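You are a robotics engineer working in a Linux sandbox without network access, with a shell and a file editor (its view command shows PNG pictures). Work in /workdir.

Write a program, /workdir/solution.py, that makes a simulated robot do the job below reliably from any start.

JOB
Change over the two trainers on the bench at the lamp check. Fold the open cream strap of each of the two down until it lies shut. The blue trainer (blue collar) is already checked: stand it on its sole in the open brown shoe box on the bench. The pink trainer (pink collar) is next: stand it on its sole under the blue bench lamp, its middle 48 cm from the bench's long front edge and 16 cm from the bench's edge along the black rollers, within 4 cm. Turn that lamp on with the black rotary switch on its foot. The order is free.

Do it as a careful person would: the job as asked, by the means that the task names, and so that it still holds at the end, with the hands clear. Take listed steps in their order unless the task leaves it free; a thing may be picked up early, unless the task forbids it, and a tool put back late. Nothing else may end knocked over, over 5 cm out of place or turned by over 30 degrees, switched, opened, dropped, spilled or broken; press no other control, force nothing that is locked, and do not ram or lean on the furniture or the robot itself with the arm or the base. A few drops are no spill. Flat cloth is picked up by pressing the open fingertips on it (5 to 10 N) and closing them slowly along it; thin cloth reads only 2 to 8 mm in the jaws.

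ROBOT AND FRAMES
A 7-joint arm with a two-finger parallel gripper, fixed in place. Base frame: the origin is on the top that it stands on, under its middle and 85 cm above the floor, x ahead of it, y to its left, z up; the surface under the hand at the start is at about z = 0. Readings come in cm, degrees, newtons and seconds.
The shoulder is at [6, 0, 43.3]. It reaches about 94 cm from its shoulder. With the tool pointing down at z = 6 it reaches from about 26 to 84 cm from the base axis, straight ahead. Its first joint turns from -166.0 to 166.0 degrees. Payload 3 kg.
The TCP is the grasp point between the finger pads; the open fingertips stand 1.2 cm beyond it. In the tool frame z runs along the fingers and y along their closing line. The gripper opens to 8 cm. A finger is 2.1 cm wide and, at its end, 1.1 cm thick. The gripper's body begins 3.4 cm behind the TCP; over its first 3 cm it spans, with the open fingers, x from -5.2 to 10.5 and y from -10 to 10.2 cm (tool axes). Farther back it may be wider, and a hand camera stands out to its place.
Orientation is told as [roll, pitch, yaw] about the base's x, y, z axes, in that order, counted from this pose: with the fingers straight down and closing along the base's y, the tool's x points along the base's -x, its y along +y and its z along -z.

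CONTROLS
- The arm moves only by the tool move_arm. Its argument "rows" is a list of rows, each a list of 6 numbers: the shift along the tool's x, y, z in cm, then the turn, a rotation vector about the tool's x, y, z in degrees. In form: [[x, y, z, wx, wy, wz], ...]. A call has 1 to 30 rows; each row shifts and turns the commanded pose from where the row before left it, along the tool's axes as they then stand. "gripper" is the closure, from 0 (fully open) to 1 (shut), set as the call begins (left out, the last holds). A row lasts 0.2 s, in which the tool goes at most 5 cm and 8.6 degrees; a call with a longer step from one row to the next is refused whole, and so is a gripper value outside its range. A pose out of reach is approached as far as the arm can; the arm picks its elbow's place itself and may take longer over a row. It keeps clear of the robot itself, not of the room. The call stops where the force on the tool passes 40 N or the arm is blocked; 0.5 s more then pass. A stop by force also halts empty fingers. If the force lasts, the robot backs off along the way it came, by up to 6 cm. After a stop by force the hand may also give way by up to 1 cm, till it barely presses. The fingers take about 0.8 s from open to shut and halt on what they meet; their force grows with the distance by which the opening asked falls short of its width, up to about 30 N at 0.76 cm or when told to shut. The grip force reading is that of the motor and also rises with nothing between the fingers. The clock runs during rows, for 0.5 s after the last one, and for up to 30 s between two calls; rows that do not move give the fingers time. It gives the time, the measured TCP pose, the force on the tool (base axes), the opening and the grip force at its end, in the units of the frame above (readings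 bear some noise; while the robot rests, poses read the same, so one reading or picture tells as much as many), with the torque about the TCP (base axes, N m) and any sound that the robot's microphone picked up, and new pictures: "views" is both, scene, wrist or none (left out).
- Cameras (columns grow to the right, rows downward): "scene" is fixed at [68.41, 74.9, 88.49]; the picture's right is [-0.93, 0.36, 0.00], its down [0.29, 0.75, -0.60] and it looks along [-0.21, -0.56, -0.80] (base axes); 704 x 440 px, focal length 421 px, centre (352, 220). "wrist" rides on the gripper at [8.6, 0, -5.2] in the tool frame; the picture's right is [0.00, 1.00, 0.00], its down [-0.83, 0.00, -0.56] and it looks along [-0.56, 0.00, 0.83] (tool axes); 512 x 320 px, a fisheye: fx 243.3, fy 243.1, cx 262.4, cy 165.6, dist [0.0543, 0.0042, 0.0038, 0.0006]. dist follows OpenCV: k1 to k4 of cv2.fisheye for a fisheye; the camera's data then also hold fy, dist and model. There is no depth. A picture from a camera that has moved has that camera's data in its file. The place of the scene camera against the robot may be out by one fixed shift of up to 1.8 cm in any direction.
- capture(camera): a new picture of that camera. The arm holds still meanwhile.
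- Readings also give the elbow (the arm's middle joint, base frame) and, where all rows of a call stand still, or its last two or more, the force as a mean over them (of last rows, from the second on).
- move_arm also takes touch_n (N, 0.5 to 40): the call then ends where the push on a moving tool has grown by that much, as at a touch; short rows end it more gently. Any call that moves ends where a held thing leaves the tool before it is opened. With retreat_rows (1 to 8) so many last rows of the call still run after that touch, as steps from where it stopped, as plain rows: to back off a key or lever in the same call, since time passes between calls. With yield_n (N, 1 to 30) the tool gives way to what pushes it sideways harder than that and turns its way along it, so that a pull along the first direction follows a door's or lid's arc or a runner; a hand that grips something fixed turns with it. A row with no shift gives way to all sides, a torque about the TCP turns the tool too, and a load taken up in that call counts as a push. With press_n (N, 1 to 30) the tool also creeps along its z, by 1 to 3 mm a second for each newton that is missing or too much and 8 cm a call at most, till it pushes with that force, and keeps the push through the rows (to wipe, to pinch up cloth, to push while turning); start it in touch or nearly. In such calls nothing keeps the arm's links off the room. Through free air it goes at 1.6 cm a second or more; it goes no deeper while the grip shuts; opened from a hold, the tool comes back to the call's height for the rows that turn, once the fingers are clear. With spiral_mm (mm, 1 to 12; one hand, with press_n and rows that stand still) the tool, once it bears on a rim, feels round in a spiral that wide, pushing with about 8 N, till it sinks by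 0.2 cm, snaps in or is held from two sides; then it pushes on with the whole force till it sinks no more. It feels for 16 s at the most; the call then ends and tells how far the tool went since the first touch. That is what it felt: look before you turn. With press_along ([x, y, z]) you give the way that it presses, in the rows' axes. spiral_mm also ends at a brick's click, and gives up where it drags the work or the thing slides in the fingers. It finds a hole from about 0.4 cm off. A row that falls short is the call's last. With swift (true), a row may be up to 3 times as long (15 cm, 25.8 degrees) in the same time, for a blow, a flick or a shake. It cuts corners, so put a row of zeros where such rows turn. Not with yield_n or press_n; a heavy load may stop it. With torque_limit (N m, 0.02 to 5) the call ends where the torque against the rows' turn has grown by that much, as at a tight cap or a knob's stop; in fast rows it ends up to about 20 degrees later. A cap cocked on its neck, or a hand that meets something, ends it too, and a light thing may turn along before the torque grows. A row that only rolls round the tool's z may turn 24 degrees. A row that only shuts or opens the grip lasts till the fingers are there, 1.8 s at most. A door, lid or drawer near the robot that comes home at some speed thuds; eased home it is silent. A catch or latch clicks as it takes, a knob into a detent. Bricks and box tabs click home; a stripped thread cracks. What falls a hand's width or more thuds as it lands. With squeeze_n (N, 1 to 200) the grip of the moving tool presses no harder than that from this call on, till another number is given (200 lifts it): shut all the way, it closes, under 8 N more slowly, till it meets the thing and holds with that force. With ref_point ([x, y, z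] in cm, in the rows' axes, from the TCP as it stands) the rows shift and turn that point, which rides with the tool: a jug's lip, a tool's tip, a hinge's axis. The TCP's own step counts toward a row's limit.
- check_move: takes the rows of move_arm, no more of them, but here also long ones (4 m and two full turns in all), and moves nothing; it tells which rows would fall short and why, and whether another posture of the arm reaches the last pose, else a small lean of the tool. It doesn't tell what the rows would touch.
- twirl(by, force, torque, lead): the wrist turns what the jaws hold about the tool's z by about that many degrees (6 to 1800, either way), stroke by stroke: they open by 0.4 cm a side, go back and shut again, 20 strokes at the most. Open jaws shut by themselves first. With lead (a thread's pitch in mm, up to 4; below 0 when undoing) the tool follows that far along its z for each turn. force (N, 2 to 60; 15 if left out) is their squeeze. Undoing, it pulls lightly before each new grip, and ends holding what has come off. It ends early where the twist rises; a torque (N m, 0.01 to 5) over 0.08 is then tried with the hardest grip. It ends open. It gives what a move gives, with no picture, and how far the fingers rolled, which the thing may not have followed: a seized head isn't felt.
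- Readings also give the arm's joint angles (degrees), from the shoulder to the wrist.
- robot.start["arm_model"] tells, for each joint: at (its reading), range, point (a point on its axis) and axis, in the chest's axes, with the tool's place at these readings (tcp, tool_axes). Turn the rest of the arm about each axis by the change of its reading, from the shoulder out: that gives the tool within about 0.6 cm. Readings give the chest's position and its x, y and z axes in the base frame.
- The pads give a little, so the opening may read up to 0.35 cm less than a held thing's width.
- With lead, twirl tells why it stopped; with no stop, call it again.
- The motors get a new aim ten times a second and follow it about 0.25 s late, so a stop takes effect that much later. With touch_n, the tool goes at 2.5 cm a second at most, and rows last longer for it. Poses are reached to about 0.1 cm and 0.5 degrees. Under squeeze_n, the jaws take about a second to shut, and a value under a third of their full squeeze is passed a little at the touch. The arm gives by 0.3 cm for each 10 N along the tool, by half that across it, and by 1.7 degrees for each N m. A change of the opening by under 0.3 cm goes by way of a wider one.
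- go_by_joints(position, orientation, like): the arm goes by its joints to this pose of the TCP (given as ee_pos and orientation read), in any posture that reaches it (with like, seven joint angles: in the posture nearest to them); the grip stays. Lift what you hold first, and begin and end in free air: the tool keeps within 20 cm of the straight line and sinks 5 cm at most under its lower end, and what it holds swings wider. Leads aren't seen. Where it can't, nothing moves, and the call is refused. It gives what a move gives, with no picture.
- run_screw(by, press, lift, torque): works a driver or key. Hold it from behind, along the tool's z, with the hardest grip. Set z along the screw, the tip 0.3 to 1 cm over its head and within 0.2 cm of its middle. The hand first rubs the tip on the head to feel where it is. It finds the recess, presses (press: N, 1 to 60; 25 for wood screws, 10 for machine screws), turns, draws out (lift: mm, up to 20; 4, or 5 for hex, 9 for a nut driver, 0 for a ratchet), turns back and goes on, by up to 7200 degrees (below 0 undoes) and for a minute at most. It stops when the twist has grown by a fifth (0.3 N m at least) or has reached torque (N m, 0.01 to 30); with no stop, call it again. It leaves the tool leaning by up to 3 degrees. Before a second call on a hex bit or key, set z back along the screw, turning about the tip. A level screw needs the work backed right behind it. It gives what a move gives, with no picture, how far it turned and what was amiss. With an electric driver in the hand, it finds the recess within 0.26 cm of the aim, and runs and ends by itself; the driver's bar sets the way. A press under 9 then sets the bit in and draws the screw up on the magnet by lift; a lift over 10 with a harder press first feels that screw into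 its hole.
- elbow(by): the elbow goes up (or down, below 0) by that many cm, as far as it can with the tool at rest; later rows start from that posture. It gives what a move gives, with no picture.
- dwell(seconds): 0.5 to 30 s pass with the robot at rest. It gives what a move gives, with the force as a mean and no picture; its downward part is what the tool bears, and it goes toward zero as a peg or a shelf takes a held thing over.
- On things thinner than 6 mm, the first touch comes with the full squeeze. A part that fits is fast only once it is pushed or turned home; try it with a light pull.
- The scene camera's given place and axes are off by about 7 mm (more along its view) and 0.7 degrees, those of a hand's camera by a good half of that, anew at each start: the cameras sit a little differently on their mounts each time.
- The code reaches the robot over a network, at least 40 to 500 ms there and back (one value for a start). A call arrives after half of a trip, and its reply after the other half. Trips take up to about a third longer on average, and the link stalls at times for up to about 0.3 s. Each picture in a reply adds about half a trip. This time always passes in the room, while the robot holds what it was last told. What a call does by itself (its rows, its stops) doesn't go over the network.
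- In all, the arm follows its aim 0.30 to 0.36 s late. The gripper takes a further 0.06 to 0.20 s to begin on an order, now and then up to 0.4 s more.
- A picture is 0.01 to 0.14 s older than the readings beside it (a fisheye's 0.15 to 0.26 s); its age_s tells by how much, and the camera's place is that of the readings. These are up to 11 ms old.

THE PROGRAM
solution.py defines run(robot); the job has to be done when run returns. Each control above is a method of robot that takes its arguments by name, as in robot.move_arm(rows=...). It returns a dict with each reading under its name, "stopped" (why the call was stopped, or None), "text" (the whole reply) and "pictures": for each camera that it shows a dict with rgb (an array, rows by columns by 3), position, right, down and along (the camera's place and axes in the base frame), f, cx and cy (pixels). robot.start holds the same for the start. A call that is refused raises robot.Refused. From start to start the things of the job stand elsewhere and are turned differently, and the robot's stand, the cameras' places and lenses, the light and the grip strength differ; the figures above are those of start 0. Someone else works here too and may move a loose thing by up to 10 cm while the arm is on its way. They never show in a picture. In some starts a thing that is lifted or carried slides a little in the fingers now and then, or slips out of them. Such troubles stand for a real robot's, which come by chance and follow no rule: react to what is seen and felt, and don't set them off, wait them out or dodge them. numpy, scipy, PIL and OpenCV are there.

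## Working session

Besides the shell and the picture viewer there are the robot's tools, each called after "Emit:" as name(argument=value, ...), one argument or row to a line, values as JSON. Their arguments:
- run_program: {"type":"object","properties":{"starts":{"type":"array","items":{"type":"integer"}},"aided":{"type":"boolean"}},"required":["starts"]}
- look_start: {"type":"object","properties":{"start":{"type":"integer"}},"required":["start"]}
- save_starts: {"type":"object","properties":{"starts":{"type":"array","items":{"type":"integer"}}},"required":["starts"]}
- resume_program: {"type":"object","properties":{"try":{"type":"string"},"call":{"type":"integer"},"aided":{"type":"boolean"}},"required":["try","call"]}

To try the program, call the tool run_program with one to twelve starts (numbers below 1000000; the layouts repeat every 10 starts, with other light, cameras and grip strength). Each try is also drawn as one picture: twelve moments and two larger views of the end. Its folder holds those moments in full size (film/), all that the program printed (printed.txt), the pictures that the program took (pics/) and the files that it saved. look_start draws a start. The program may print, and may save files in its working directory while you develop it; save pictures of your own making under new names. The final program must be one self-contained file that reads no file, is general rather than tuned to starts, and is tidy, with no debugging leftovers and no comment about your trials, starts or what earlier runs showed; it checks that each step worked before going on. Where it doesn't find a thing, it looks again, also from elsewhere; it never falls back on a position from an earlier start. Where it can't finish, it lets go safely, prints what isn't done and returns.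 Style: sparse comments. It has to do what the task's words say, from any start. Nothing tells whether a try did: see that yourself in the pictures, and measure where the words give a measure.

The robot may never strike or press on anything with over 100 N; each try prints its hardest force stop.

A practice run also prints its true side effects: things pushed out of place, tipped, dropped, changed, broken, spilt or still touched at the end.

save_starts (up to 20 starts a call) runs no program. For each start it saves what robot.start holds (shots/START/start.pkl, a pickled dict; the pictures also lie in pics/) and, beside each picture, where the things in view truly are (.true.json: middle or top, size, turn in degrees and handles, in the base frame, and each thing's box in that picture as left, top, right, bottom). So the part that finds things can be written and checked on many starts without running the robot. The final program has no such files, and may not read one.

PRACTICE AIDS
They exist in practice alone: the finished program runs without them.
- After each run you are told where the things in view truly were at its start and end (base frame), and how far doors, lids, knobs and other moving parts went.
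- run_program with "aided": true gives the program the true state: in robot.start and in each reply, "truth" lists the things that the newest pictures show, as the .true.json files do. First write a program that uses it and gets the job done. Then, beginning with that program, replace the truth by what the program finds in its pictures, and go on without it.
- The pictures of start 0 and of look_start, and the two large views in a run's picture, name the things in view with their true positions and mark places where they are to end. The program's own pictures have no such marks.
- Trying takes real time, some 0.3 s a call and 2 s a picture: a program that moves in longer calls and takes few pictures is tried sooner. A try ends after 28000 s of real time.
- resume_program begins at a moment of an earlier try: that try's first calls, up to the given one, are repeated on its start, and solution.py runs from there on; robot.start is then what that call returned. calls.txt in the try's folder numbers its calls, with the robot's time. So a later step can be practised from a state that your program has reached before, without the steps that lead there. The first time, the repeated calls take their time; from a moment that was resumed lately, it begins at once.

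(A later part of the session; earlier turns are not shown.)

View /workdir/viz/a.png

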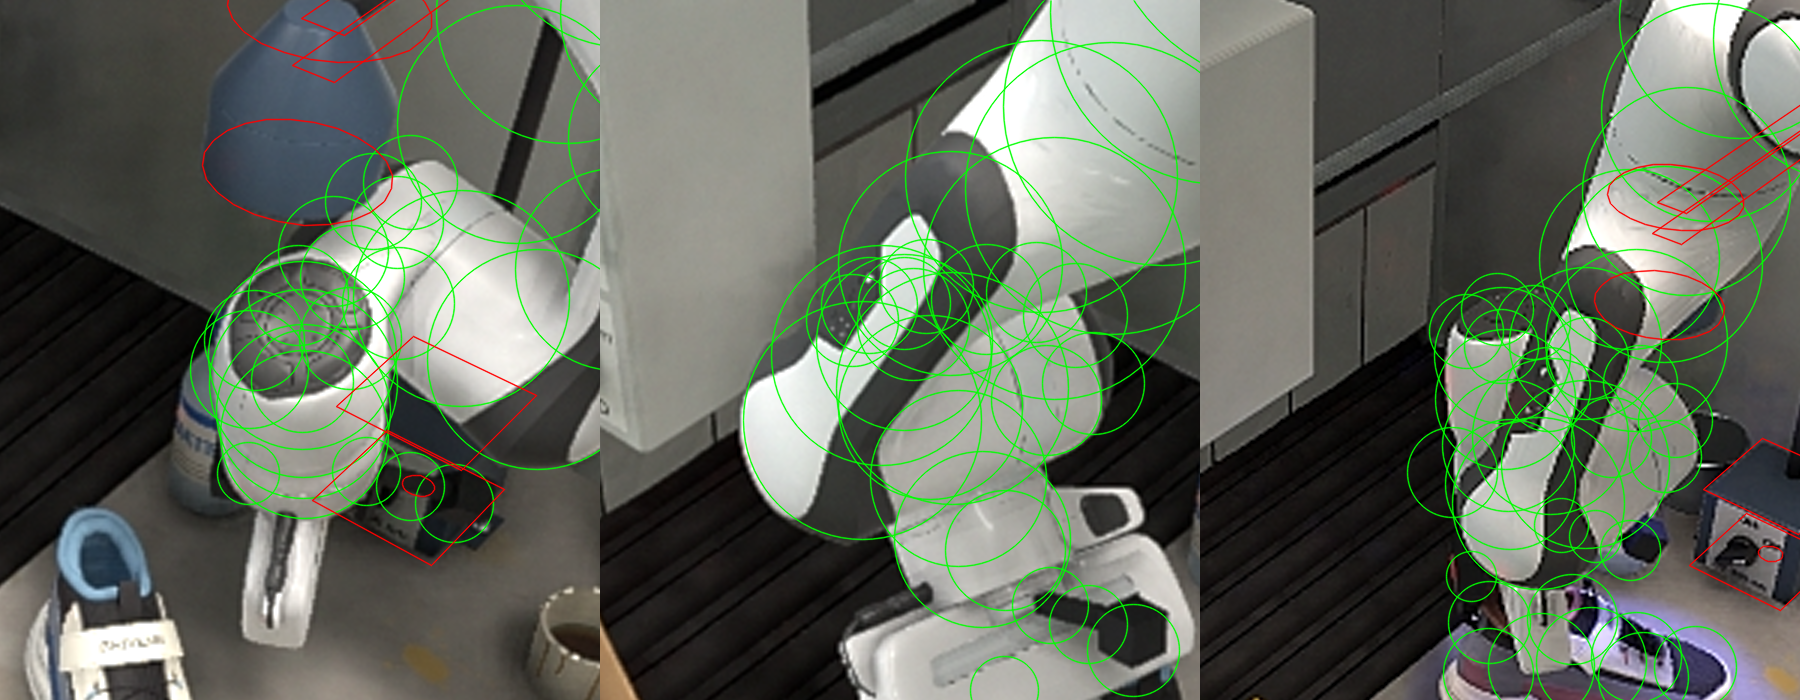

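```bash
cd /workdir; wc -l src/*; cat dev/build; cat src/a_geometry.py src/b_shapes.py
```

```text
  128 src/a_geometry.py
   74 src/b_shapes.py
  260 src/c_arm.py
  114 src/d_look.py
  160 src/d_see.py
  190 src/d_world.py
  389 src/e_job.py
 1315 total
#!/bin/bash
cd /workdir; cat src/a_geometry.py src/b_shapes.py src/c_arm.py src/d_look.py src/d_see.py src/d_world.py src/e_job.py "$@" > solution.py; python -m pyflakes solution.py 2>/dev/null; python -c "import ast;ast.parse(open('solution.py').read())"
"""Changes over two trainers at the lamp check. Lengths are in cm, angles in degrees."""
from collections import Counter, namedtuple
from copy import copy

import cv2
import numpy as np
from scipy.interpolate import CubicSpline
from scipy.ndimage import map_coordinates
from scipy.sparse import csr_matrix
from scipy.sparse.csgraph import dijkstra
from scipy.spatial.distance import cdist
from scipy.spatial.transform import Rotation

X, Y, Z = np.eye(3)
FINGERS_DOWN = np.diag([-1.0, 1.0, -1.0])


class Trouble(Exception):
    """A step did not work."""


class NoWay(Trouble):
    """The arm has no room for a step."""


# ---------------------------------------------------------------- geometry

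def unit(v):
    return v / np.linalg.norm(v, axis=-1, keepdims=True)


def wrap(angle):
    return (angle + 180) % 360 - 180


def turn(axis, degrees):
    k = np.cross(np.eye(3), unit(np.asarray(axis, float)))
    t = np.radians(np.asarray(degrees, float))[..., None, None]
    return np.eye(3) + np.sin(t) * k + (1 - np.cos(t)) * (k @ k)


def pose(place, rotation=np.eye(3)):
    T = np.tile(np.eye(4), np.shape(place)[:-1] + (1, 1))
    T[..., :3, :3], T[..., :3, 3] = rotation, place
    return T


def level(x, y, yaw, z=0.0):
    return pose(np.stack(np.broadcast_arrays(x, y, z, yaw)[:3], -1), turn(Z, yaw))


def nudge(x):
    """The pose of a small shift and turn, given as six numbers."""
    return pose(x[:3], Rotation.from_rotvec(np.radians(x[3:6])).as_matrix())


def shifted(T, by):
    return pose(T[:3, 3] + by, T[:3, :3])


def moved(T, points):
    return np.asarray(points, float) @ T[:3, :3].T + T[:3, 3]


def inverse(T):
    return np.linalg.inv(T)


def heading(T):
    return np.degrees(np.arctan2(T[..., 1, 0], T[..., 0, 0]))


def tilt(T):
    return np.degrees(np.arccos(np.clip(T[..., 2, 2], -1, 1)))


def apart(A, B, reach=8.0):
    """How far a thing of that half length has moved between two poses."""
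    angle = np.arccos(np.clip(((A[..., :3, :3] * B[:3, :3]).sum((-1, -2)) - 1) / 2, -1, 1))
    return np.linalg.norm(A[..., :3, 3] - B[:3, 3], axis=-1) + reach * angle


def hand(yaw, lean=0.0, roll=0.0):
    """Tool axes: fingers down, camera toward yaw, the wrist leaning away from the camera."""
    return turn(Z, yaw + 180) @ turn(Y, lean) @ turn(X, roll) @ FINGERS_DOWN


def grid(*ranges):
    return np.stack(np.meshgrid(*ranges, indexing="ij"), -1).reshape(-1, len(ranges)).astype(float)


def block(x, y, z, rounding=0.0):
    """An upright prism from its spans: middle x, y, heading, half sizes, rounding, bottom, top."""
    return [np.mean(x), np.mean(y), 0, np.ptp(x) / 2 - rounding, np.ptp(y) / 2 - rounding, rounding, *z]


def column(x, y, radius, z):
    return [x, y, 0, 0, 0, radius, *z]


def placed(T, prisms):
    prisms = np.array(prisms, float)
    prisms[:, :2] = moved(T, prisms[:, :3] * [1, 1, 0])[:, :2]
    prisms[:, 2] += heading(T)
    return prisms


def gaps(centres, radii, prisms):
    """The least distance from each set of balls to each prism."""
    least = []
    x, y, z = np.moveaxis(centres.astype(np.float32), -1, 0).copy()
    for cx, cy, yaw, hx, hy, rounding, low, high in np.asarray(prisms).tolist():
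        c, s = float(np.cos(np.radians(yaw))), float(np.sin(np.radians(yaw)))
        u = np.abs(c * (x - cx) + s * (y - cy)) - hx
        v = np.abs(c * (y - cy) - s * (x - cx)) - hy
        side = np.sqrt(np.maximum(u, 0) ** 2 + np.maximum(v, 0) ** 2) + np.minimum(np.maximum(u, v), 0) - rounding
        over = np.maximum(low - z, z - high)
        d = np.sqrt(np.maximum(side, 0) ** 2 + np.maximum(over, 0) ** 2) + np.minimum(np.maximum(side, over), 0)
        least.append((d - radii).min(-1))
    return np.stack(least, -1)


def room_for(balls, poses, prisms):
    """The least distance from the prisms of balls that ride on each pose."""
    centres = balls[:, :3] @ np.swapaxes(poses[..., :3, :3], -1, -2) + poses[..., None, :3, 3]
    return gaps(centres, balls[:, 3], prisms).min(-1)


# ---------------------------------------------------------------- shapes of the things

# Bench frame: the origin is the corner of the front edge and the edge along the rollers,
# x points across the rollers and y out over the front edge.
PINK_GOAL = np.array([-16.0, -48.0, 0.0])
LAMP_FOOT = np.array([-15.5, -72.0, 0.0])
BENCH = [
    block((-200, 200), (-120, -86), (0, 200)),      # wall
    block((29, 200), (-86, -25), (0, 120)),         # dryer
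    block((7.7, 31), (-43, -26.7), (26.5, 56)),     # control cabinet
    block((9, 21), (-27, -23.3), (31.5, 45)),       # its knobs
    block((0, 30), (-86, -28), (0, 0.6)),           # rollers
    block((0.4, 3.8), (-29.3, -27.5), (0, 5.3)),    # roller stop
    column(-5, -68, 3.1, (0, 15.3)),                # water bottle
    column(-5, -78, 4.5, (0, 9)),                   # tin
    column(-32.5, -69, 3.6, (0, 5.2)),              # cup
    block((-62, -29), (-86, -73), (0, 22)),         # bottles
    block((-62, -35), (-73, -57), (0, 3)),          # small tools
]
# Lamp frame: the origin is on the bench under the switch plate.
LAMP = [
    block((-4.7, 4.7), (-10, 0), (0, 8.7)),
    column(0, -6.3, 1.1, (0, 47)),
    block((-1.1, 1.1), (-6, 22), (45, 47.3)),
    column(0, 21.7, 4.4, (39.8, 48)),
]
KNOB = np.array([0.0, 0.0, 4.3])

BOX_HALF = np.array([14.0, 11.75, 7.5])
BOX_HEIGHT, BOX_FLOOR = 15.0, 0.4
BOX = [block((s * 13.7, s * 14), (-11.75, 11.75), (0, BOX_HEIGHT)) for s in (-1, 1)] + \
      [block((-14, 14), (s * 11.45, s * 11.75), (0, BOX_HEIGHT)) for s in (-1, 1)]

# Trainer frame: the origin is under its middle, x points to the toe.
TRAINER = [block((-11.8, 11.8), (-4.9, 4.9), (0, 6), 3.5),
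           block((-11.5, 5), (-3.9, 3.9), (0, 8.5), 2.5),
           block((-11.8, 1), (-3.4, 3.4), (0, 11.2), 2.2),
           block((-3.8, -1), (-1.5, 1.5), (0, 13.3), 1.0)]
TRAINER_CORE = [block((-10.4, -2.6), (-1.7, 1.7), (0, 12), 1.0), block((-10.4, 10.4), (-3.4, 3.4), (0, 6.4))]
OPEN_STRAP = [block((-3, 1.5), (-8, -3), (6, 10), 1.0), block((-1.5, 3.2), (-8.7, -4.9), (9, 13.4), 1.0)]
TRAINER_BALLS = np.array([[-8.1, 0, 3.6, 3.6], [-4, 0, 4.2, 4.2], [0, 0, 4.4, 4.4], [4, -1.2, 3.6, 3.6],
                          [4, 1.2, 3.6, 3.6], [8.5, 0, 3.3, 3.3], [-8.5, 0, 9, 3.2], [-2, 0, 9, 3.5]])
STRAP_BALLS = np.array([[-0.8, -6, 9, 2.5], [1.3, -6.8, 11.5, 2.1]])
WORKING_ROOM = np.array([[0, -11, 14, 4], [0, -10, 38, 8], [-2, 0, 38, 10], [-5, 0, 19, 10]])
HINGE = np.array([-2.1, -3.44, 7.6])
HINGE_AXIS = np.array([0.777, 0.0, -0.63])
STRAP_UP = np.cross(HINGE_AXIS, Y)
STRAP_RADIUS, STRAP_OPEN = 3.6, 110

STAND = [block((-22, 16.5), (-14, 24.5), (0, 10.5)), column(-17, 18, 4.5, (0, 200))]
TRUNK = [column(6, 0, 8, (0, 50)), block((-10, 14), (-10, 10), (0, 24), 6)]
TOO_NEAR = column(0, 0, 30, (0, 15))
HAND_BALLS = np.vstack([
    grid((-1, 1), np.linspace(-9, 9, 9), (-4.6, -6.7, -8.8), [1.2]),
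    [[8.6, 0, -5.6, 2.3], [6, 0, -7.5, 2], [3.5, 0, -9, 2], [-3.4, 0, -5.4, 1.9], [-3.8, -3.8, -12.5, 3.4],
     [0, 0, -13.5, 4.7], [0, 0, -17, 4.7], [0, 0, -21, 4.9], [0, 0, -24.7, 4.7]]])
# Along the forearm from the wrist, along the wrist's axis, radius.
FOREARM_BALLS = np.array([[-33, 0, 6.3], [-27, 0, 6], [-21.5, 0, 6], [-16, 0, 5.9], [-10, 0.5, 5.7], [-19, 4.5, 5.2],
                          [-14, 7, 4.5], [-7, 8.3, 4.8], [0, 7.5, 5.6], [0, 2.5, 5.6]])
# From the wrist toward the last joint, along the tool, along the wrist's axis, radius.
WRIST_BALLS = np.array([[0, -3, -3.6, 2.5], [-2.8, -1, -3.6, 2.5], [-2, 2.3, -3.6, 2.5], [2, 2, -3, 2.8], [3.7, -4, -2.8, 2.8],
                        [3.7, -4, 1.5, 2.8], [7.3, -6.2, -1.7, 2.5], [7.3, -6.2, 1.7, 2.5], [10.4, -6.2, -1.6, 2.5],
                        [10.4, -6.2, 1.6, 2.5]])


def finger_balls(opening):
    return np.array([[0, side * (opening / 2 + out), z, 1.0] for side in (-1, 1)
                     for out, z in ((0.2, 0.2), (0.6, -1.3), (1.6, -2.8))])


def riding_balls(T, balls):
    return np.column_stack([moved(T, balls[:, :3]), balls[:, 3]])
```

```bash
cd /workdir; cat src/c_arm.py
```

```text
# ---------------------------------------------------------------- planning

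class Chain:
    """The arm's kinematics, for many postures at once."""

    def __init__(self, start):
        model = start["arm_model"]
        chest, axes = np.array(start["chest position"]), np.array(start["chest axes"])
        self.at = np.array(model["at"])
        self.low, self.high = (np.array(model["range"]) + [5, -5]).T
        self.points = np.array(model["point"]) @ axes + chest
        self.axes = np.array(model["axis"]) @ axes
        self.tcp = np.array(model["tcp"]) @ axes + chest
        self.tool = (np.array(model["tool_axes"]) @ axes).T

    def forward(self, q):
        R, t = np.tile(np.eye(3), (len(q), 1, 1)), np.zeros((len(q), 3))
        points, axes = [], []
        for i in range(7):
            points.append(R @ self.points[i] + t)
            axes.append(R @ self.axes[i])
            R = R @ turn(self.axes[i], q[:, i] - self.at[i])
            t = points[-1] - R @ self.points[i]
        return R @ self.tcp + t, R @ self.tool, np.stack(points, 1), np.stack(axes, 1)

    def solve(self, targets, q, rounds):
        for _ in range(rounds):
            tcp, tool, points, axes = self.forward(q)
            twist = Rotation.from_matrix(targets[:, :3, :3] @ tool.transpose(0, 2, 1)).as_rotvec()
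            error = np.hstack([(targets[:, :3, 3] - tcp) / 30, twist])
            J = np.concatenate([np.cross(axes, tcp[:, None] - points) / 30, axes], 2)
            step = (J @ np.linalg.solve(J.transpose(0, 2, 1) @ J + 1e-3 * np.eye(6), error[..., None]))[..., 0]
            step /= np.maximum(1, 2 * np.abs(step).max(1, keepdims=True))
            q = np.clip(q + np.degrees(step), self.low, self.high)
        return q, np.linalg.norm(error, axis=1) < 4e-3

    def seeds(self, targets, random):
        n = len(targets)
        wrist = targets[:, :3, 3] - 20 * targets[:, :3, 2] - self.points[0]
        bearing = np.degrees(np.arctan2(wrist[:, 1], wrist[:, 0]))
        yaw = np.degrees(np.arctan2(-targets[:, 0, 1], targets[:, 1, 1]))
        swing = random.normal(0, 40, n)
        roll = np.where(random.random(n) < 0.35, random.uniform(-150, 150, n), random.normal(0, 25, n))
        last = wrap(bearing - yaw - roll + 45 + random.normal(0, 25, n)) - 45
        q = np.column_stack([bearing + swing, random.uniform(-35, 55, n), random.normal(-swing, 20),
                             np.full(n, 125), roll, np.full(n, 45), last])
        return np.clip(q, self.low, self.high)

    def balls(self, q, extra):
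        """Centres and radii of balls that cover the arm, the hand and the extra balls that ride on the tool."""
        tcp, tool, points, axes = self.forward(q)
        shoulder, upper, elbow, wrist = (points[:, i] for i in (1, 2, 3, 5))
        hinge, forearm, side = axes[:, 3], axes[:, 4], axes[:, 5]
        last = points[:, 6] - wrist
        outward = unit(last - tool[..., 2] * (last * tool[..., 2]).sum(1, keepdims=True))
        riders = np.vstack([HAND_BALLS, extra])
        centres = [shoulder[:, None] + np.array([[0.3], [0.55], [0.8]]) * (upper - shoulder)[:, None],
                   elbow[:, None] + np.array([[-5], [5]]) * hinge[:, None],
                   wrist[:, None] + FOREARM_BALLS[:, :2] @ np.stack([forearm, side], 1),
                   wrist[:, None] + WRIST_BALLS[:, :3] @ np.stack([outward, tool[..., 2], side], 1),
                   tcp[:, None] + riders[:, :3] @ tool.transpose(0, 2, 1)]
        radii = np.r_[[6.8] * 5, FOREARM_BALLS[:, 2], WRIST_BALLS[:, 3], riders[:, 3]]
        return np.hstack(centres), radii.astype(np.float32)

    def clearance(self, q, prisms, extra):
        """For each posture: the room from each prism, from the bench top and from the robot itself."""
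        centres, radii = self.balls(q, extra)
        outer, outer_radii = centres[:, 11:], radii[11:]
        own = np.linalg.norm(outer[:, :, None] - centres[:, None, :2], axis=3).min(2) - outer_radii - 8
        return np.column_stack([gaps(centres, radii, np.vstack([prisms, STAND])), (centres[..., 2] - radii).min(1) + 1,
                                gaps(outer, outer_radii, TRUNK) - 1, own.min(1)])

    def strain(self, q):
        """A cost for postures near a joint's end, with a straight wrist or with the elbow far out."""
        near_end = np.maximum(0, 15 - np.minimum(q - self.low, self.high - q)).sum(1)
        return 0.12 * near_end + 0.08 * np.maximum(0, 15 - q[:, 5]) + 0.01 * np.abs(q[:, [2, 4]]).sum(1)


# Strokes are equally long lists of tool poses. The arm and the extra balls need some room from the prisms.
Task = namedtuple("Task", "strokes costs prisms extra need")


class Planner:
    WEIGHTS = np.array([1, 1, 0.8, 0.8, 0.5, 0.5, 0.35])
    MARGIN = 2.2

    def __init__(self, chain):
        self.chain = chain
        self.random = np.random.default_rng(0)
        self.known = np.zeros((0, 7))

    def postures(self, task, effort=1):
        """Postures from which the task's strokes run clear: for each the stroke's number, the posture and a cost."""
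        strokes, prisms, extra, need = np.array(task.strokes), task.prisms, task.extra, task.need
        index = np.repeat(np.arange(len(strokes)), 14 * effort)
        first, good = self.chain.solve(strokes[index, 0], self.chain.seeds(strokes[index, 0], self.random), 25)
        q, room, strain = first, np.full(len(index), np.inf), np.zeros(len(index))
        for k in range(strokes.shape[1]):
            index, first, q, room, strain = (a[good] for a in (index, first, q, room, strain))
            if not len(index):
                return index, first, strain
            before = q
            q, good = self.chain.solve(strokes[index, k], q, 5)
            room = np.minimum(room, self.chain.clearance(q, prisms, extra).min(1))
            strain = np.maximum(strain, self.chain.strain(q))
            good &= (room > need) & (np.abs(q - before).max(1) < 30)
        cost = np.asarray(task.costs)[index] + strain + 1.2 * np.maximum(0, need + 2.5 - room)
        return index[good], first[good], cost[good]

    def distance(self, a, b):
        return np.linalg.norm((a - b) * self.WEIGHTS, axis=-1)

    def varied(self, q, cost, number):
        """The cheapest postures that differ from each other."""
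        chosen = []
        for k in np.argsort(cost):
            if len(chosen) < number and cost[k] < cost.min() + number and (self.distance(q[chosen], q[k]) > 20).all():
                chosen.append(k)
        return chosen

    def waypoints(self, world, ends, n):
        """Postures near the ends of a route, between them and in the open space over the bench."""
        chain, random = self.chain, self.random
        own = ends[np.where(random.random(n) < 0.4, 0, random.integers(1, len(ends), n))]
        between = ends[0] + random.random((n, 1)) * (ends[random.integers(1, len(ends), n)] - ends[0])
        seeds = np.vstack([own, between, between])
        shaken = seeds + random.normal(0, 1, seeds.shape) * random.uniform(3, 22, (3 * n, 1))
        tcp, tool = chain.forward(seeds)[:2]
        near = pose(tcp + random.normal([0, 0, 0.6], 1, tcp.shape) * random.uniform(2, 12, (3 * n, 1)),
                    turn(Z, random.normal(0, 15, 3 * n)) @ tool)
        far = world.bench @ level(*random.uniform([-34, -52, 0, 2], [14, -8, 360, 22], (n, 4)).T)
        if world.held:
            T = near @ world.in_hand
            heights = np.where(random.random(3 * n) < 0.5, np.maximum(T[:, 2, 3], 2), random.uniform(2, 6, 3 * n))
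            near, far = (P @ inverse(world.in_hand) for P in (level(*T[:, :2, 3].T, heading(T), heights), far))
        else:
            far = far @ pose(np.tile(16 * Z, (n, 1)), turn(X, random.normal(0, 18, n)) @ turn(Y, random.normal(0, 18, n)) @ FINGERS_DOWN)
        solved, found = chain.solve(np.vstack([near, far]), np.vstack([seeds, chain.seeds(far, random)]), 20)
        return np.vstack([solved[found], np.clip(shaken[:2 * n], chain.low, chain.high)])

    def carriage(self, world, q):
        """How near the front edge, how high and how tilted the hand's load is."""
        T = inverse(world.bench) @ pose(*self.chain.forward(q)[:2]) @ (world.in_hand if world.held else np.eye(4))
        return np.column_stack([T[:, 1:3, 3], tilt(T)])

    def route(self, world, start, goals, costs, effort):
        """The goal that is best to go to, and the corners of a clear way there in joint space; or None."""
        ends, prisms, extra = np.vstack([start, goals]), world.obstacles(), world.riders()
        end_room = self.chain.clearance(ends, prisms, extra)
        limits = np.vstack([self.carriage(world, ends), [-14, 0, 0] if world.held else [0, 35, 180]]).max(0)
        limits += [3, 4 * effort, 8 + 4 * effort]

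        def spare(q):
            leaving = (end_room - 0.25 + 0.04 * self.distance(q[:, None], ends)[..., None]).min(1)
            room = (self.chain.clearance(q, prisms, extra) - np.minimum(self.MARGIN, leaving)).min(1)
            return np.where((self.carriage(world, q) < limits).all(1), room, -1)

        def line_clear(a, b):
            return spare(np.linspace(a, b, int(self.distance(a, b) / 1.5) + 3)[1:-1]).min() > 0

        if self.distance(start, goals[0]) < 45 and line_clear(start, goals[0]):
            return 0, [goals[0]]
        nodes = self.waypoints(world, ends, 110 * effort)
        known = self.known[spare(self.known) > 0] if len(self.known) else self.known
        nodes = np.vstack([ends, known, nodes[spare(nodes) > 0]])
        lengths = cdist(nodes * self.WEIGHTS, nodes * self.WEIGHTS)
        ranks = lengths.argsort(1).argsort(1)
        linked = (ranks < 7) | (self.random.random(ranks.shape) * ranks < 2.5)
        linked[:len(ends)] |= ranks[:len(ends)] < 80
        linked[:len(ends), :len(ends) + len(known)] = True
        linked[:len(ends) + len(known)] |= np.eye(len(ends) + len(known), len(nodes), 1, bool)
        i, j = np.nonzero(np.triu(linked | linked.T, 1))
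        room = np.full(len(i), np.inf)
        for share in (0.5, 0.2, 0.8):
            k = np.flatnonzero(room > 0)
            room[k] = np.minimum(room[k], spare(nodes[i[k]] + share * (nodes[j[k]] - nodes[i[k]])))
        weights = np.zeros_like(lengths)
        weights[i, j] = (room > 0) * (lengths[i, j] + 15) * (1 + 0.25 * np.clip(3 - room, 0, 3))
        if world.held:
            weights[i, j] *= 1 + self.carriage(world, (nodes[i] + nodes[j]) / 2)[:, 1] / 8
        checked = set()
        for _ in range(150):
            total, before = dijkstra(csr_matrix(weights), directed=False, indices=0, return_predecessors=True)
            way = [1 + np.argmin(costs + 0.015 * total[1:len(ends)])]
            if np.isinf(total[way[0]]):
                break
            while way[0]:
                way.insert(0, before[way[0]])
            for a, b in set(zip(way, way[1:])) - checked:
                if line_clear(nodes[a], nodes[b]):
                    checked.add((a, b))
                else:
                    weights[a, b] = weights[b, a] = 0
            if checked.issuperset(zip(way, way[1:])):
                self.known = np.vstack([self.known[-30:], nodes[way]])
                return way[-1] - 1, list(nodes[way[1:]])
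        return None

    def way(self, world, start, task, efforts=(1, 2, 4)):
        """The number of the task's best stroke and the corners of a way to its start; or None."""
        for effort in efforts:
            index, q, cost = self.postures(task, effort)
            if len(index):
                cost += 50 * (self.chain.clearance(q, world.obstacles(), world.riders()).min(1) < 0.3)
                best = self.varied(q, cost + 0.015 * self.distance(q, start), 5 * effort)
                found = self.route(world, start, q[best], cost[best], effort)
                if found:
                    return index[best[found[0]]], found[1]
            elif effort > 1:
                break
        return None


# ---------------------------------------------------------------- the arm

class Arm:
    def __init__(self, robot):
        self.robot = robot
        self.chain = Chain(robot.start)
        self.sounds = ""
        self.read(robot.start)

    def read(self, reply):
        self.reply = reply
        self.q = np.array(reply["joint angles"], float)
        self.opening = reply["grip_width"]
        rotation = Rotation.from_euler("xyz", reply["orientation"], degrees=True).as_matrix()
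        self.pose = pose(reply["ee_pos"], rotation @ FINGERS_DOWN)
        self.sounds += " " + str(reply.get("heard") or "")
        return reply["stopped"]

    def follow(self, poses, step=2.0, **options):
        """Moves the tool along straight lines; tells why it stopped early, if it did."""
        rows, at = [], self.pose
        for target in poses:
            twist = Rotation.from_matrix(at[:3, :3].T @ target[:3, :3]).as_rotvec()
            shift = target[:3, 3] - at[:3, 3]
            n = int(max(np.linalg.norm(shift) / step, np.degrees(np.linalg.norm(twist)) / 4)) + 1
            for k in range(n):
                axes = at[:3, :3] @ Rotation.from_rotvec(twist * k / n).as_matrix()
                rows.append(np.r_[axes.T @ shift / n, np.degrees(twist) / n].tolist())
            at = target
        for i in range(0, len(rows), 30):
            stopped = self.read(self.robot.move_arm(rows=rows[i:i + 30], **options))
            if stopped:
                return stopped
        return None

    def shift(self, by, **options):
        return self.follow([shifted(self.pose, by)], **options)

    def swing(self, q):
        tcp, tool = self.chain.forward(q[None])[:2]
        angles = Rotation.from_matrix(tool[0] @ FINGERS_DOWN).as_euler("xyz", degrees=True)
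        return self.read(self.robot.go_by_joints(position=tcp[0].tolist(), orientation=angles.tolist(), like=q.tolist()))

    def grip(self, opening):
        self.read(self.robot.move_arm(rows=[[0] * 6], gripper=1 - opening / 8))
```

```bash
cd /workdir; cat src/e_job.py
```

```text
# ---------------------------------------------------------------- strokes

CAMERA = np.array([8.6, 0.0, -5.2])
SIGHT = np.array([-0.375, 0.0, 0.927])


def viewpoint(target, axes, distance):
    """The tool pose from which the hand camera sees the target clear of the fingers."""
    return pose(target - axes @ (distance * SIGHT + CAMERA), axes)


def fold_stroke(axes):
    """Tool poses in the trainer's frame: the shut fingertips carry one point of the strap round its hinge."""
    poses = []
    for a, gap in [(STRAP_OPEN, 1.6)] + [(a, 0) for a in np.linspace(STRAP_OPEN, 0, 8)]:
        middle, normal = turn(HINGE_AXIS, [a, a + 70]) @ Y
        contact = HINGE + STRAP_RADIUS * middle + (STRAP_RADIUS + gap) * normal
        across = unit(normal - axes[:, 2] * (normal @ axes[:, 2]))
        overlap = 0.6 * np.clip((a - 50) / 60, 0, 1)
        poses.append(pose(contact + 1.25 * across + (overlap - 1.2) * axes[:, 2], axes))
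    return [shifted(poses[0], 6 * Z)] + poses + [shifted(poses[-1], 5 * Z)]


def fold_task(world, name):
    options = grid(range(0, 360, 30), (10, -5, 25), (0, -15, 15))
    strokes = np.array([[viewpoint([0, -2, 7], hand(*option), 22)] + fold_stroke(hand(*option)) for option in options])
    shanks = np.vstack([HAND_BALLS, finger_balls(0)[[1, 2, 4, 5]]])
    clear = room_for(shanks, strokes[:, 2], OPEN_STRAP) > 0.7
    costs = np.abs(options[:, 1] - 8) / 15 + np.abs(options[:, 2]) / 10
    prisms = np.vstack([world.obstacles(name), placed(world.poses[name], TRAINER_CORE)])
    return Task(world.poses[name] @ strokes[clear], costs[clear], prisms, finger_balls(0), 1.4)


def switch_stroke(axes, side):
    """Tool poses in the lamp's frame: one open finger sweeps the top of the switch's blade toward ON."""
    x, y, z = (grid(np.linspace(-1.05, 1.05, 8), side * np.linspace(4, 5.1, 5), np.linspace(-1.2, 1.2, 9)) @ axes.T).T
    for gap in np.arange(0.6, 1.25, 0.1):
        out = gap - y.min()
        up = 0.8 - z[y + out < 2.0].min()
        if z[y + out < 1.2].min(initial=np.inf) + up > 1.6:
            break
    first, last = 1.2 - x[z + up < 2.2].min(), -1.3 - x[z + up < 1.2].min()
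    places = [[first, out + 4, up + 5], [first, out, up + 2.5], [first, out, up], [last, out, up]]
    return [pose(KNOB + place, axes) for place in places]


def switch_task(world):
    options = grid((0, 15, 30, 45), (10, 20, 30, 40), range(60, 150, 20), (-1, 1))
    strokes = [switch_stroke(hand(yaw - 90, lean) @ turn(Z, spin + 90 * (side + 1)), side) for yaw, lean, spin, side in options]
    lamp = placed(world.poses["lamp"], LAMP[1:] + [block((-4.7, 4.7), (-10, -1.5), (0, 8.7))])
    return Task(world.poses["lamp"] @ strokes, np.abs(options[:, 1] - 30) / 20,
                np.vstack([world.obstacles("lamp"), lamp]), finger_balls(8), 1.0)


Grasp = namedtuple("Grasp", "cost pose opening width ways")


def grasps():
    """Ways to hold a trainer, across its collar or by the loop on its tongue, in the trainer's frame."""
    from_above = [[0, 0, 7], [-4, 0, 6.5], [3.5, 0, 6.5], [0, 6, 4.5], [0, -6, 4.5], [-7, 0, 5]]
    for cost, x, z, lean in ((0, -6.8, 8.7, 0), (0, -6, 9.1, 9), (0.6, -5.2, 9.6, 18), (0.8, -7.3, 9.2, -10)):
        yield Grasp(cost, pose([x, 0, z], hand(0, lean)), 8.0, 5.6, [[way, [0, 0, 3.3]] for way in from_above])
    for yaw, lean in grid((0, 180, 90, -90), (0, 15, -15, 30, -30, 45)):
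        if yaw != 180 or lean > -20:
            axes = hand(yaw, lean)
            ways = [[way, [0, 0, 1.5]] for way in ([0, 0, 5], [0, 0, 3], Z - 5 * axes[:, 2], 2 * Z + 4 * axes[:, 0],
                                                   2 * Z - 4 * axes[:, 0])]
            yield Grasp(1.5 + abs(lean) / 30 + 0.4 * bool(yaw), pose([-1.9, 0, 12.9 + abs(lean) / 200], axes),
                        5.5, 1.9 if yaw % 180 else 1.2, ways)


def pick_task(world, name, grasp):
    """Each stroke comes in, grips at its third pose and lifts."""
    strokes = np.array([[world.poses[name] @ shifted(grasp.pose, by) for by in (*way, 0, 0)] for way in grasp.ways])
    strokes[:, 3, 2, 3] += 1.5
    fingers = finger_balls(grasp.opening)
    room = room_for(np.vstack([HAND_BALLS, fingers, finger_balls(0)]), strokes[:, 0], placed(world.poses[name], TRAINER))
    return Task(strokes[room > 0.8], grasp.cost + 0.15 * np.flatnonzero(room > 0.8), world.around(name), fingers, 0.6)


def free_places(world):
    """Poses on the open bench with room to work on the held trainer, and their costs."""
    places = world.bench @ level(*grid(range(-30, -4, 4), range(-38, -12, 4), range(0, 360, 30)).T)
    room = room_for(np.vstack([world.balls(world.held), WORKING_ROOM]), places, np.vstack([world.obstacles(), STAND, TOO_NEAR]))
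    costs = np.maximum(0, 4 - room) + 0.03 * apart(places, world.poses[world.held])
    best = np.argsort(costs)[:40]
    return places[best], costs[best]


def set_down_task(world, where):
    height = 4.0
    if where == "box":
        options = grid((0, 180), (0, -12, 12, -24, 24), (0, 1))
        goals = [world.poses["box"] @ level(0, 0, yaw, BOX_FLOOR) @ level(0, 0.08 * aside * off, off) for yaw, off, aside in options]
        costs, height = np.abs(options[:, 1]) / 24, BOX_HEIGHT + 2
    elif where == "lamp":
        yaws = np.arange(0, 360, 15)
        goals, costs = world.bench @ level(*PINK_GOAL[:2], yaws), np.abs(np.sin(np.radians(yaws)))
    else:
        goals, costs = free_places(world)
    strokes = [[shifted(goal @ inverse(world.in_hand), z * Z) for z in np.linspace(height, 0, 5)] for goal in goals]
    return Task(np.array(strokes), costs, world.obstacles(), world.riders(), 0.6)


# ---------------------------------------------------------------- the job

AFTER = {"stand the blue trainer in the box": "shut the strap of the blue trainer",
         "stand the pink trainer under the lamp": "shut the strap of the pink trainer"}


class Job:
    def __init__(self, robot):
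        self.robot = robot
        self.arm = Arm(robot)
        self.planner = Planner(self.arm.chain)
        self.world = World(self.arm)
        self.pictures = {}

    def capture(self):
        self.pictures = {camera: self.world.picture(camera, self.robot.capture(camera=camera)["pictures"][camera])
                         for camera in ("scene", "wrist")}
        return self.pictures

    def look(self):
        self.capture()
        if self.world.held:
            self.world.fit_hold(self.pictures["wrist"])
        return self.world.update(self.pictures)

    def check_hold(self):
        if self.world.held and self.arm.opening < 0.25:
            name = self.world.held
            self.let_go()
            raise Trouble(f"the {name} trainer slipped out of the fingers")

    def let_go(self):
        world = self.world
        T = self.arm.pose @ world.in_hand
        world.poses[world.held], world.held = level(*T[:2, 3], heading(T)), None

    def travel(self, corners):
        """Follows a route; tells whether the arm took all of it."""
        for corner in corners:
            for q in np.linspace(self.arm.q, corner, int(np.abs(corner - self.arm.q).max() / 45) + 2)[1:]:
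                try:
                    stopped = self.arm.swing(q)
                except self.robot.Refused:
                    return False
                self.check_hold()
                if stopped:
                    raise Trouble("the arm was stopped on its way")
        return True

    def approach(self, task):
        """Goes to the start of the best stroke that runs clear and tells which one it is."""
        for _ in range(3):
            found = self.planner.way(self.world, self.arm.q, task)
            if not found:
                break
            if self.travel(found[1]):
                return found[0]
        raise NoWay("the arm found no clear way")

    def go_to_view(self, target, distance, lean=20):
        options = grid(range(0, 360, 30), (-15, 0, 15))
        strokes = [[viewpoint(target, hand(yaw, lean + more), distance)] for yaw, more in options]
        self.approach(Task(strokes, np.abs(options[:, 1]) / 15, self.world.obstacles(), self.world.riders(), 2.0))

    def survey(self):
        arm, world = self.arm, self.world
        for _ in range(4):
            if world.find_bench(self.capture()):
                break
            arm.shift(-6 * unit(arm.pose[:3, 3] * [1, 1, 0]), step=0.5, touch_n=3)
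        else:
            raise Trouble("the bench was not found")
        world.update(self.pictures)
        self.go_to_view(moved(world.bench, [-2, -24, 0]), 42, 15)
        world.find_bench(self.capture())
        world.update(self.pictures)

    def find(self, name):
        """Looks for a thing with the hand camera: where it was last, then all over the bench."""
        world = self.world
        views = [(moved(world.bench, [x, y, 5]), 36) for x, y in ((-12, -18), (-14, -46), (14, -14), (-30, -30))]
        if name in world.poses:
            views = [(moved(world.poses[name], 7 * Z), distance) for distance in (28, 36)] + views
        for target, distance in views:
            try:
                self.go_to_view(target, distance)
            except NoWay:
                continue
            if self.look().get(name) == "wrist":
                return
        world.lost.add(name)
        raise Trouble(f"the {NAMES[name]} was not found")

    def confirm(self, name):
        """Looks once more before a stroke; gives the small move that corrects the stroke."""
        expected = self.world.poses[name]
        if self.look().get(name) != "wrist":
            self.find(name)
        elif apart(expected, self.world.poses[name]) < 1.5:
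            return self.world.poses[name] @ inverse(expected)
        raise Trouble(f"the {NAMES[name]} was not where it had been")

    def fold(self, name):
        arm, world = self.arm, self.world
        task = fold_task(world, name)
        try:
            k = self.approach(task)
        except NoWay:
            return self.carry(name, "aside")
        stroke = self.confirm(name) @ task.strokes[k]
        arm.sounds = ""
        if arm.follow(stroke[1:2], 3.0, gripper=1.0) or arm.follow(stroke[2:3], 0.5, touch_n=4):
            arm.follow(stroke[1::-1])
            raise Trouble("the fingers met something beside the strap")
        if not arm.follow(stroke[3:-1], 0.5, touch_n=12) and "click" not in arm.sounds:
            arm.shift(-1.2 * unit(Z + world.poses[name][:3, :3] @ STRAP_UP), step=0.25, touch_n=5)
        arm.follow([shifted(arm.pose, 5 * Z), stroke[0]], 3.0)
        if self.look().get(name) != "wrist":
            self.find(name)
        pressed_before = name in world.pressed
        world.pressed.add(name)
        if world.strap_likeness(name, self.pictures["wrist"]) < 0.5 or not ("click" in arm.sounds or pressed_before):
            raise Trouble(f"the strap of the {NAMES[name]} did not shut")
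        world.shut.add(name)

    def switch_on(self):
        arm, world = self.arm, self.world
        task, expected = switch_task(world), world.poses["lamp"]
        arm.grip(8.0)
        k = self.approach(task)
        self.look()
        world.fit_lamp(self.pictures["wrist"])
        stroke = world.poses["lamp"] @ inverse(expected) @ task.strokes[k]
        arm.sounds = ""
        if arm.follow(stroke[1:3], 0.4, touch_n=3):
            arm.follow(stroke[1::-1])
            raise Trouble("the finger met something beside the switch")
        for place in np.linspace(stroke[2], stroke[3], 8)[1:]:
            if arm.follow([place], 0.12, touch_n=12) or "click" in arm.sounds:
                break
        arm.shift(world.poses["lamp"][:3, :3] @ [0.3, 0, 2.5], step=0.5)
        arm.follow(stroke[:1])
        self.check_lamp()
        if not world.lit:
            raise Trouble("the lamp did not come on")

    def check_lamp(self):
        self.go_to_view(moved(self.world.bench, PINK_GOAL), 30)
        self.look()
        self.world.lit = self.world.glow(self.pictures) > 0.2

    def holds(self, name, where):
        """Ways to take a trainer that leave room to stand it there, the best first: grasp, stroke and posture."""
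        world, planner, options = self.world, self.planner, []
        for grasp in grasps():
            task = pick_task(world, name, grasp)
            index, q, cost = planner.postures(task)
            if len(index):
                options.append((cost.min(), grasp, [(cost[k], task.strokes[index[k]], q[k]) for k in planner.varied(q, cost, 2)]))
        holds = []
        for least, grasp, picks in sorted(options, key=lambda option: option[0]):
            if len(holds) < 6 or least < sorted(hold[0] for hold in holds)[0] - 0.5:
                there = planner.postures(set_down_task(world.holding(name, grasp), where))[2]
                holds += [(cost + there.min(), grasp, stroke, q) for cost, stroke, q in picks if len(there)]
        return [hold[1:] for hold in sorted(holds, key=lambda hold: hold[0])]

    def reach_for(self, name, where):
        """Goes to where the trainer can be taken and carried there; gives the grasp and its stroke, or None."""
        world, planner = self.world, self.planner
        for grasp, stroke, q in self.holds(name, where)[:6]:
            lifted, future = q[None], world.holding(name, grasp)
            for target in stroke:
                lifted = self.arm.chain.solve(target[None], lifted, 5)[0]
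            if planner.way(future, lifted[0], set_down_task(future, where), (1, 2)):
                found = planner.route(world, self.arm.q, q[None], 0, 1) or planner.route(world, self.arm.q, q[None], 0, 3)
                if found and self.travel(found[1]):
                    return grasp, self.confirm(name) @ stroke
        return None

    def pick(self, name, grasp, stroke):
        arm, world = self.arm, self.world
        arm.grip(grasp.opening)
        if arm.follow(stroke[1:3], 0.5, touch_n=4) and apart(arm.pose, stroke[2], 0) > 0.6:
            arm.follow(stroke[1::-1])
            raise Trouble(f"the hand met something above the {NAMES[name]}")
        in_hand = inverse(arm.pose) @ world.poses[name]
        arm.grip(0)
        if abs(arm.opening - grasp.width) > 0.8:
            arm.grip(grasp.opening)
            arm.follow(stroke[1::-1])
            raise Trouble(f"the fingers did not close well on the {NAMES[name]}")
        world.held, world.grasp, world.in_hand = name, grasp, in_hand
        arm.follow(stroke[3:], 0.4)
        self.check_hold()
        self.look()

    def set_down(self, where):
        arm, world = self.arm, self.world
        for _ in range(4):
            task = set_down_task(world, where)
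            k = self.approach(task)
            goal, box = task.strokes[k] @ world.in_hand, world.poses["box"]
            self.look()
            if where == "box":
                goal = world.poses["box"] @ inverse(box) @ goal
            stroke = goal @ inverse(world.in_hand)
            if apart(stroke[-1], task.strokes[k][-1]) < 2:
                break
        arm.follow(stroke[:1], 1.0)
        arm.follow([shifted(stroke[-1], -1.5 * Z)], 0.5, touch_n=5)
        self.check_hold()
        if arm.pose[2, 3] > stroke[-1][2, 3] + 1.5:
            arm.follow(stroke[:1], 1.0)
            raise Trouble(f"the {NAMES[world.held]} met something on its way down")
        self.let_go()
        arm.grip(world.grasp.opening)
        arm.follow(stroke[:1], 1.5)

    def carry(self, name, where):
        world = self.world
        if not world.held:
            if where == "box":
                self.find("box")
            taken = self.reach_for(name, where)
            if not taken and where != "aside":
                where, taken = "aside", self.reach_for(name, "aside")
            if not taken:
                raise NoWay(f"no grasp suits the {NAMES[name]}")
            self.pick(name, *taken)
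        try:
            self.set_down(where)
        except NoWay:
            self.set_down("aside")
        self.find(name)

    def steps(self):
        """The steps that are not done yet."""
        world = self.world
        steps = [
            ("shut the strap of the blue trainer", "blue" in world.shut, lambda: self.fold("blue")),
            ("shut the strap of the pink trainer", "pink" in world.shut, lambda: self.fold("pink")),
            ("stand the blue trainer in the box", world.stands("blue") and "box" not in world.lost and world.in_box("blue"),
             lambda: self.carry("blue", "box")),
            ("turn the lamp on", world.lit, self.switch_on),
            ("stand the pink trainer under the lamp", world.stands("pink") and world.miss("pink") < 2.5,
             lambda: self.carry("pink", "lamp"))]
        return {text: action for text, done, action in steps if not done}

    def inspect(self):
        for name in TRAINERS:
            self.find(name)
            if self.world.strap_likeness(name, self.pictures["wrist"]) < 0.3:
                self.world.shut.discard(name)
        self.world.lit = self.world.glow(self.pictures) > 0.15

    def work(self):
        self.survey()
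        failures, text = Counter(), None
        for _ in range(24):
            try:
                steps = self.steps()
                if not self.world.held:
                    for name in sorted(self.world.lost):
                        self.find(name)
                    if not self.steps():
                        self.inspect()
                    steps = self.steps()
                    if not steps:
                        return
                    text = min((text for text in steps if AFTER.get(text) not in steps), key=lambda text: failures[text] // 3)
                steps[text]()
            except Trouble as trouble:
                print(trouble)
                failures[text] += 3 if isinstance(trouble, NoWay) else 1
                self.look()


def run(robot):
    job = Job(robot)
    try:
        job.work()
    except Trouble as trouble:
        print(trouble)
    for text in job.steps():
        print("Not done:", text)
```

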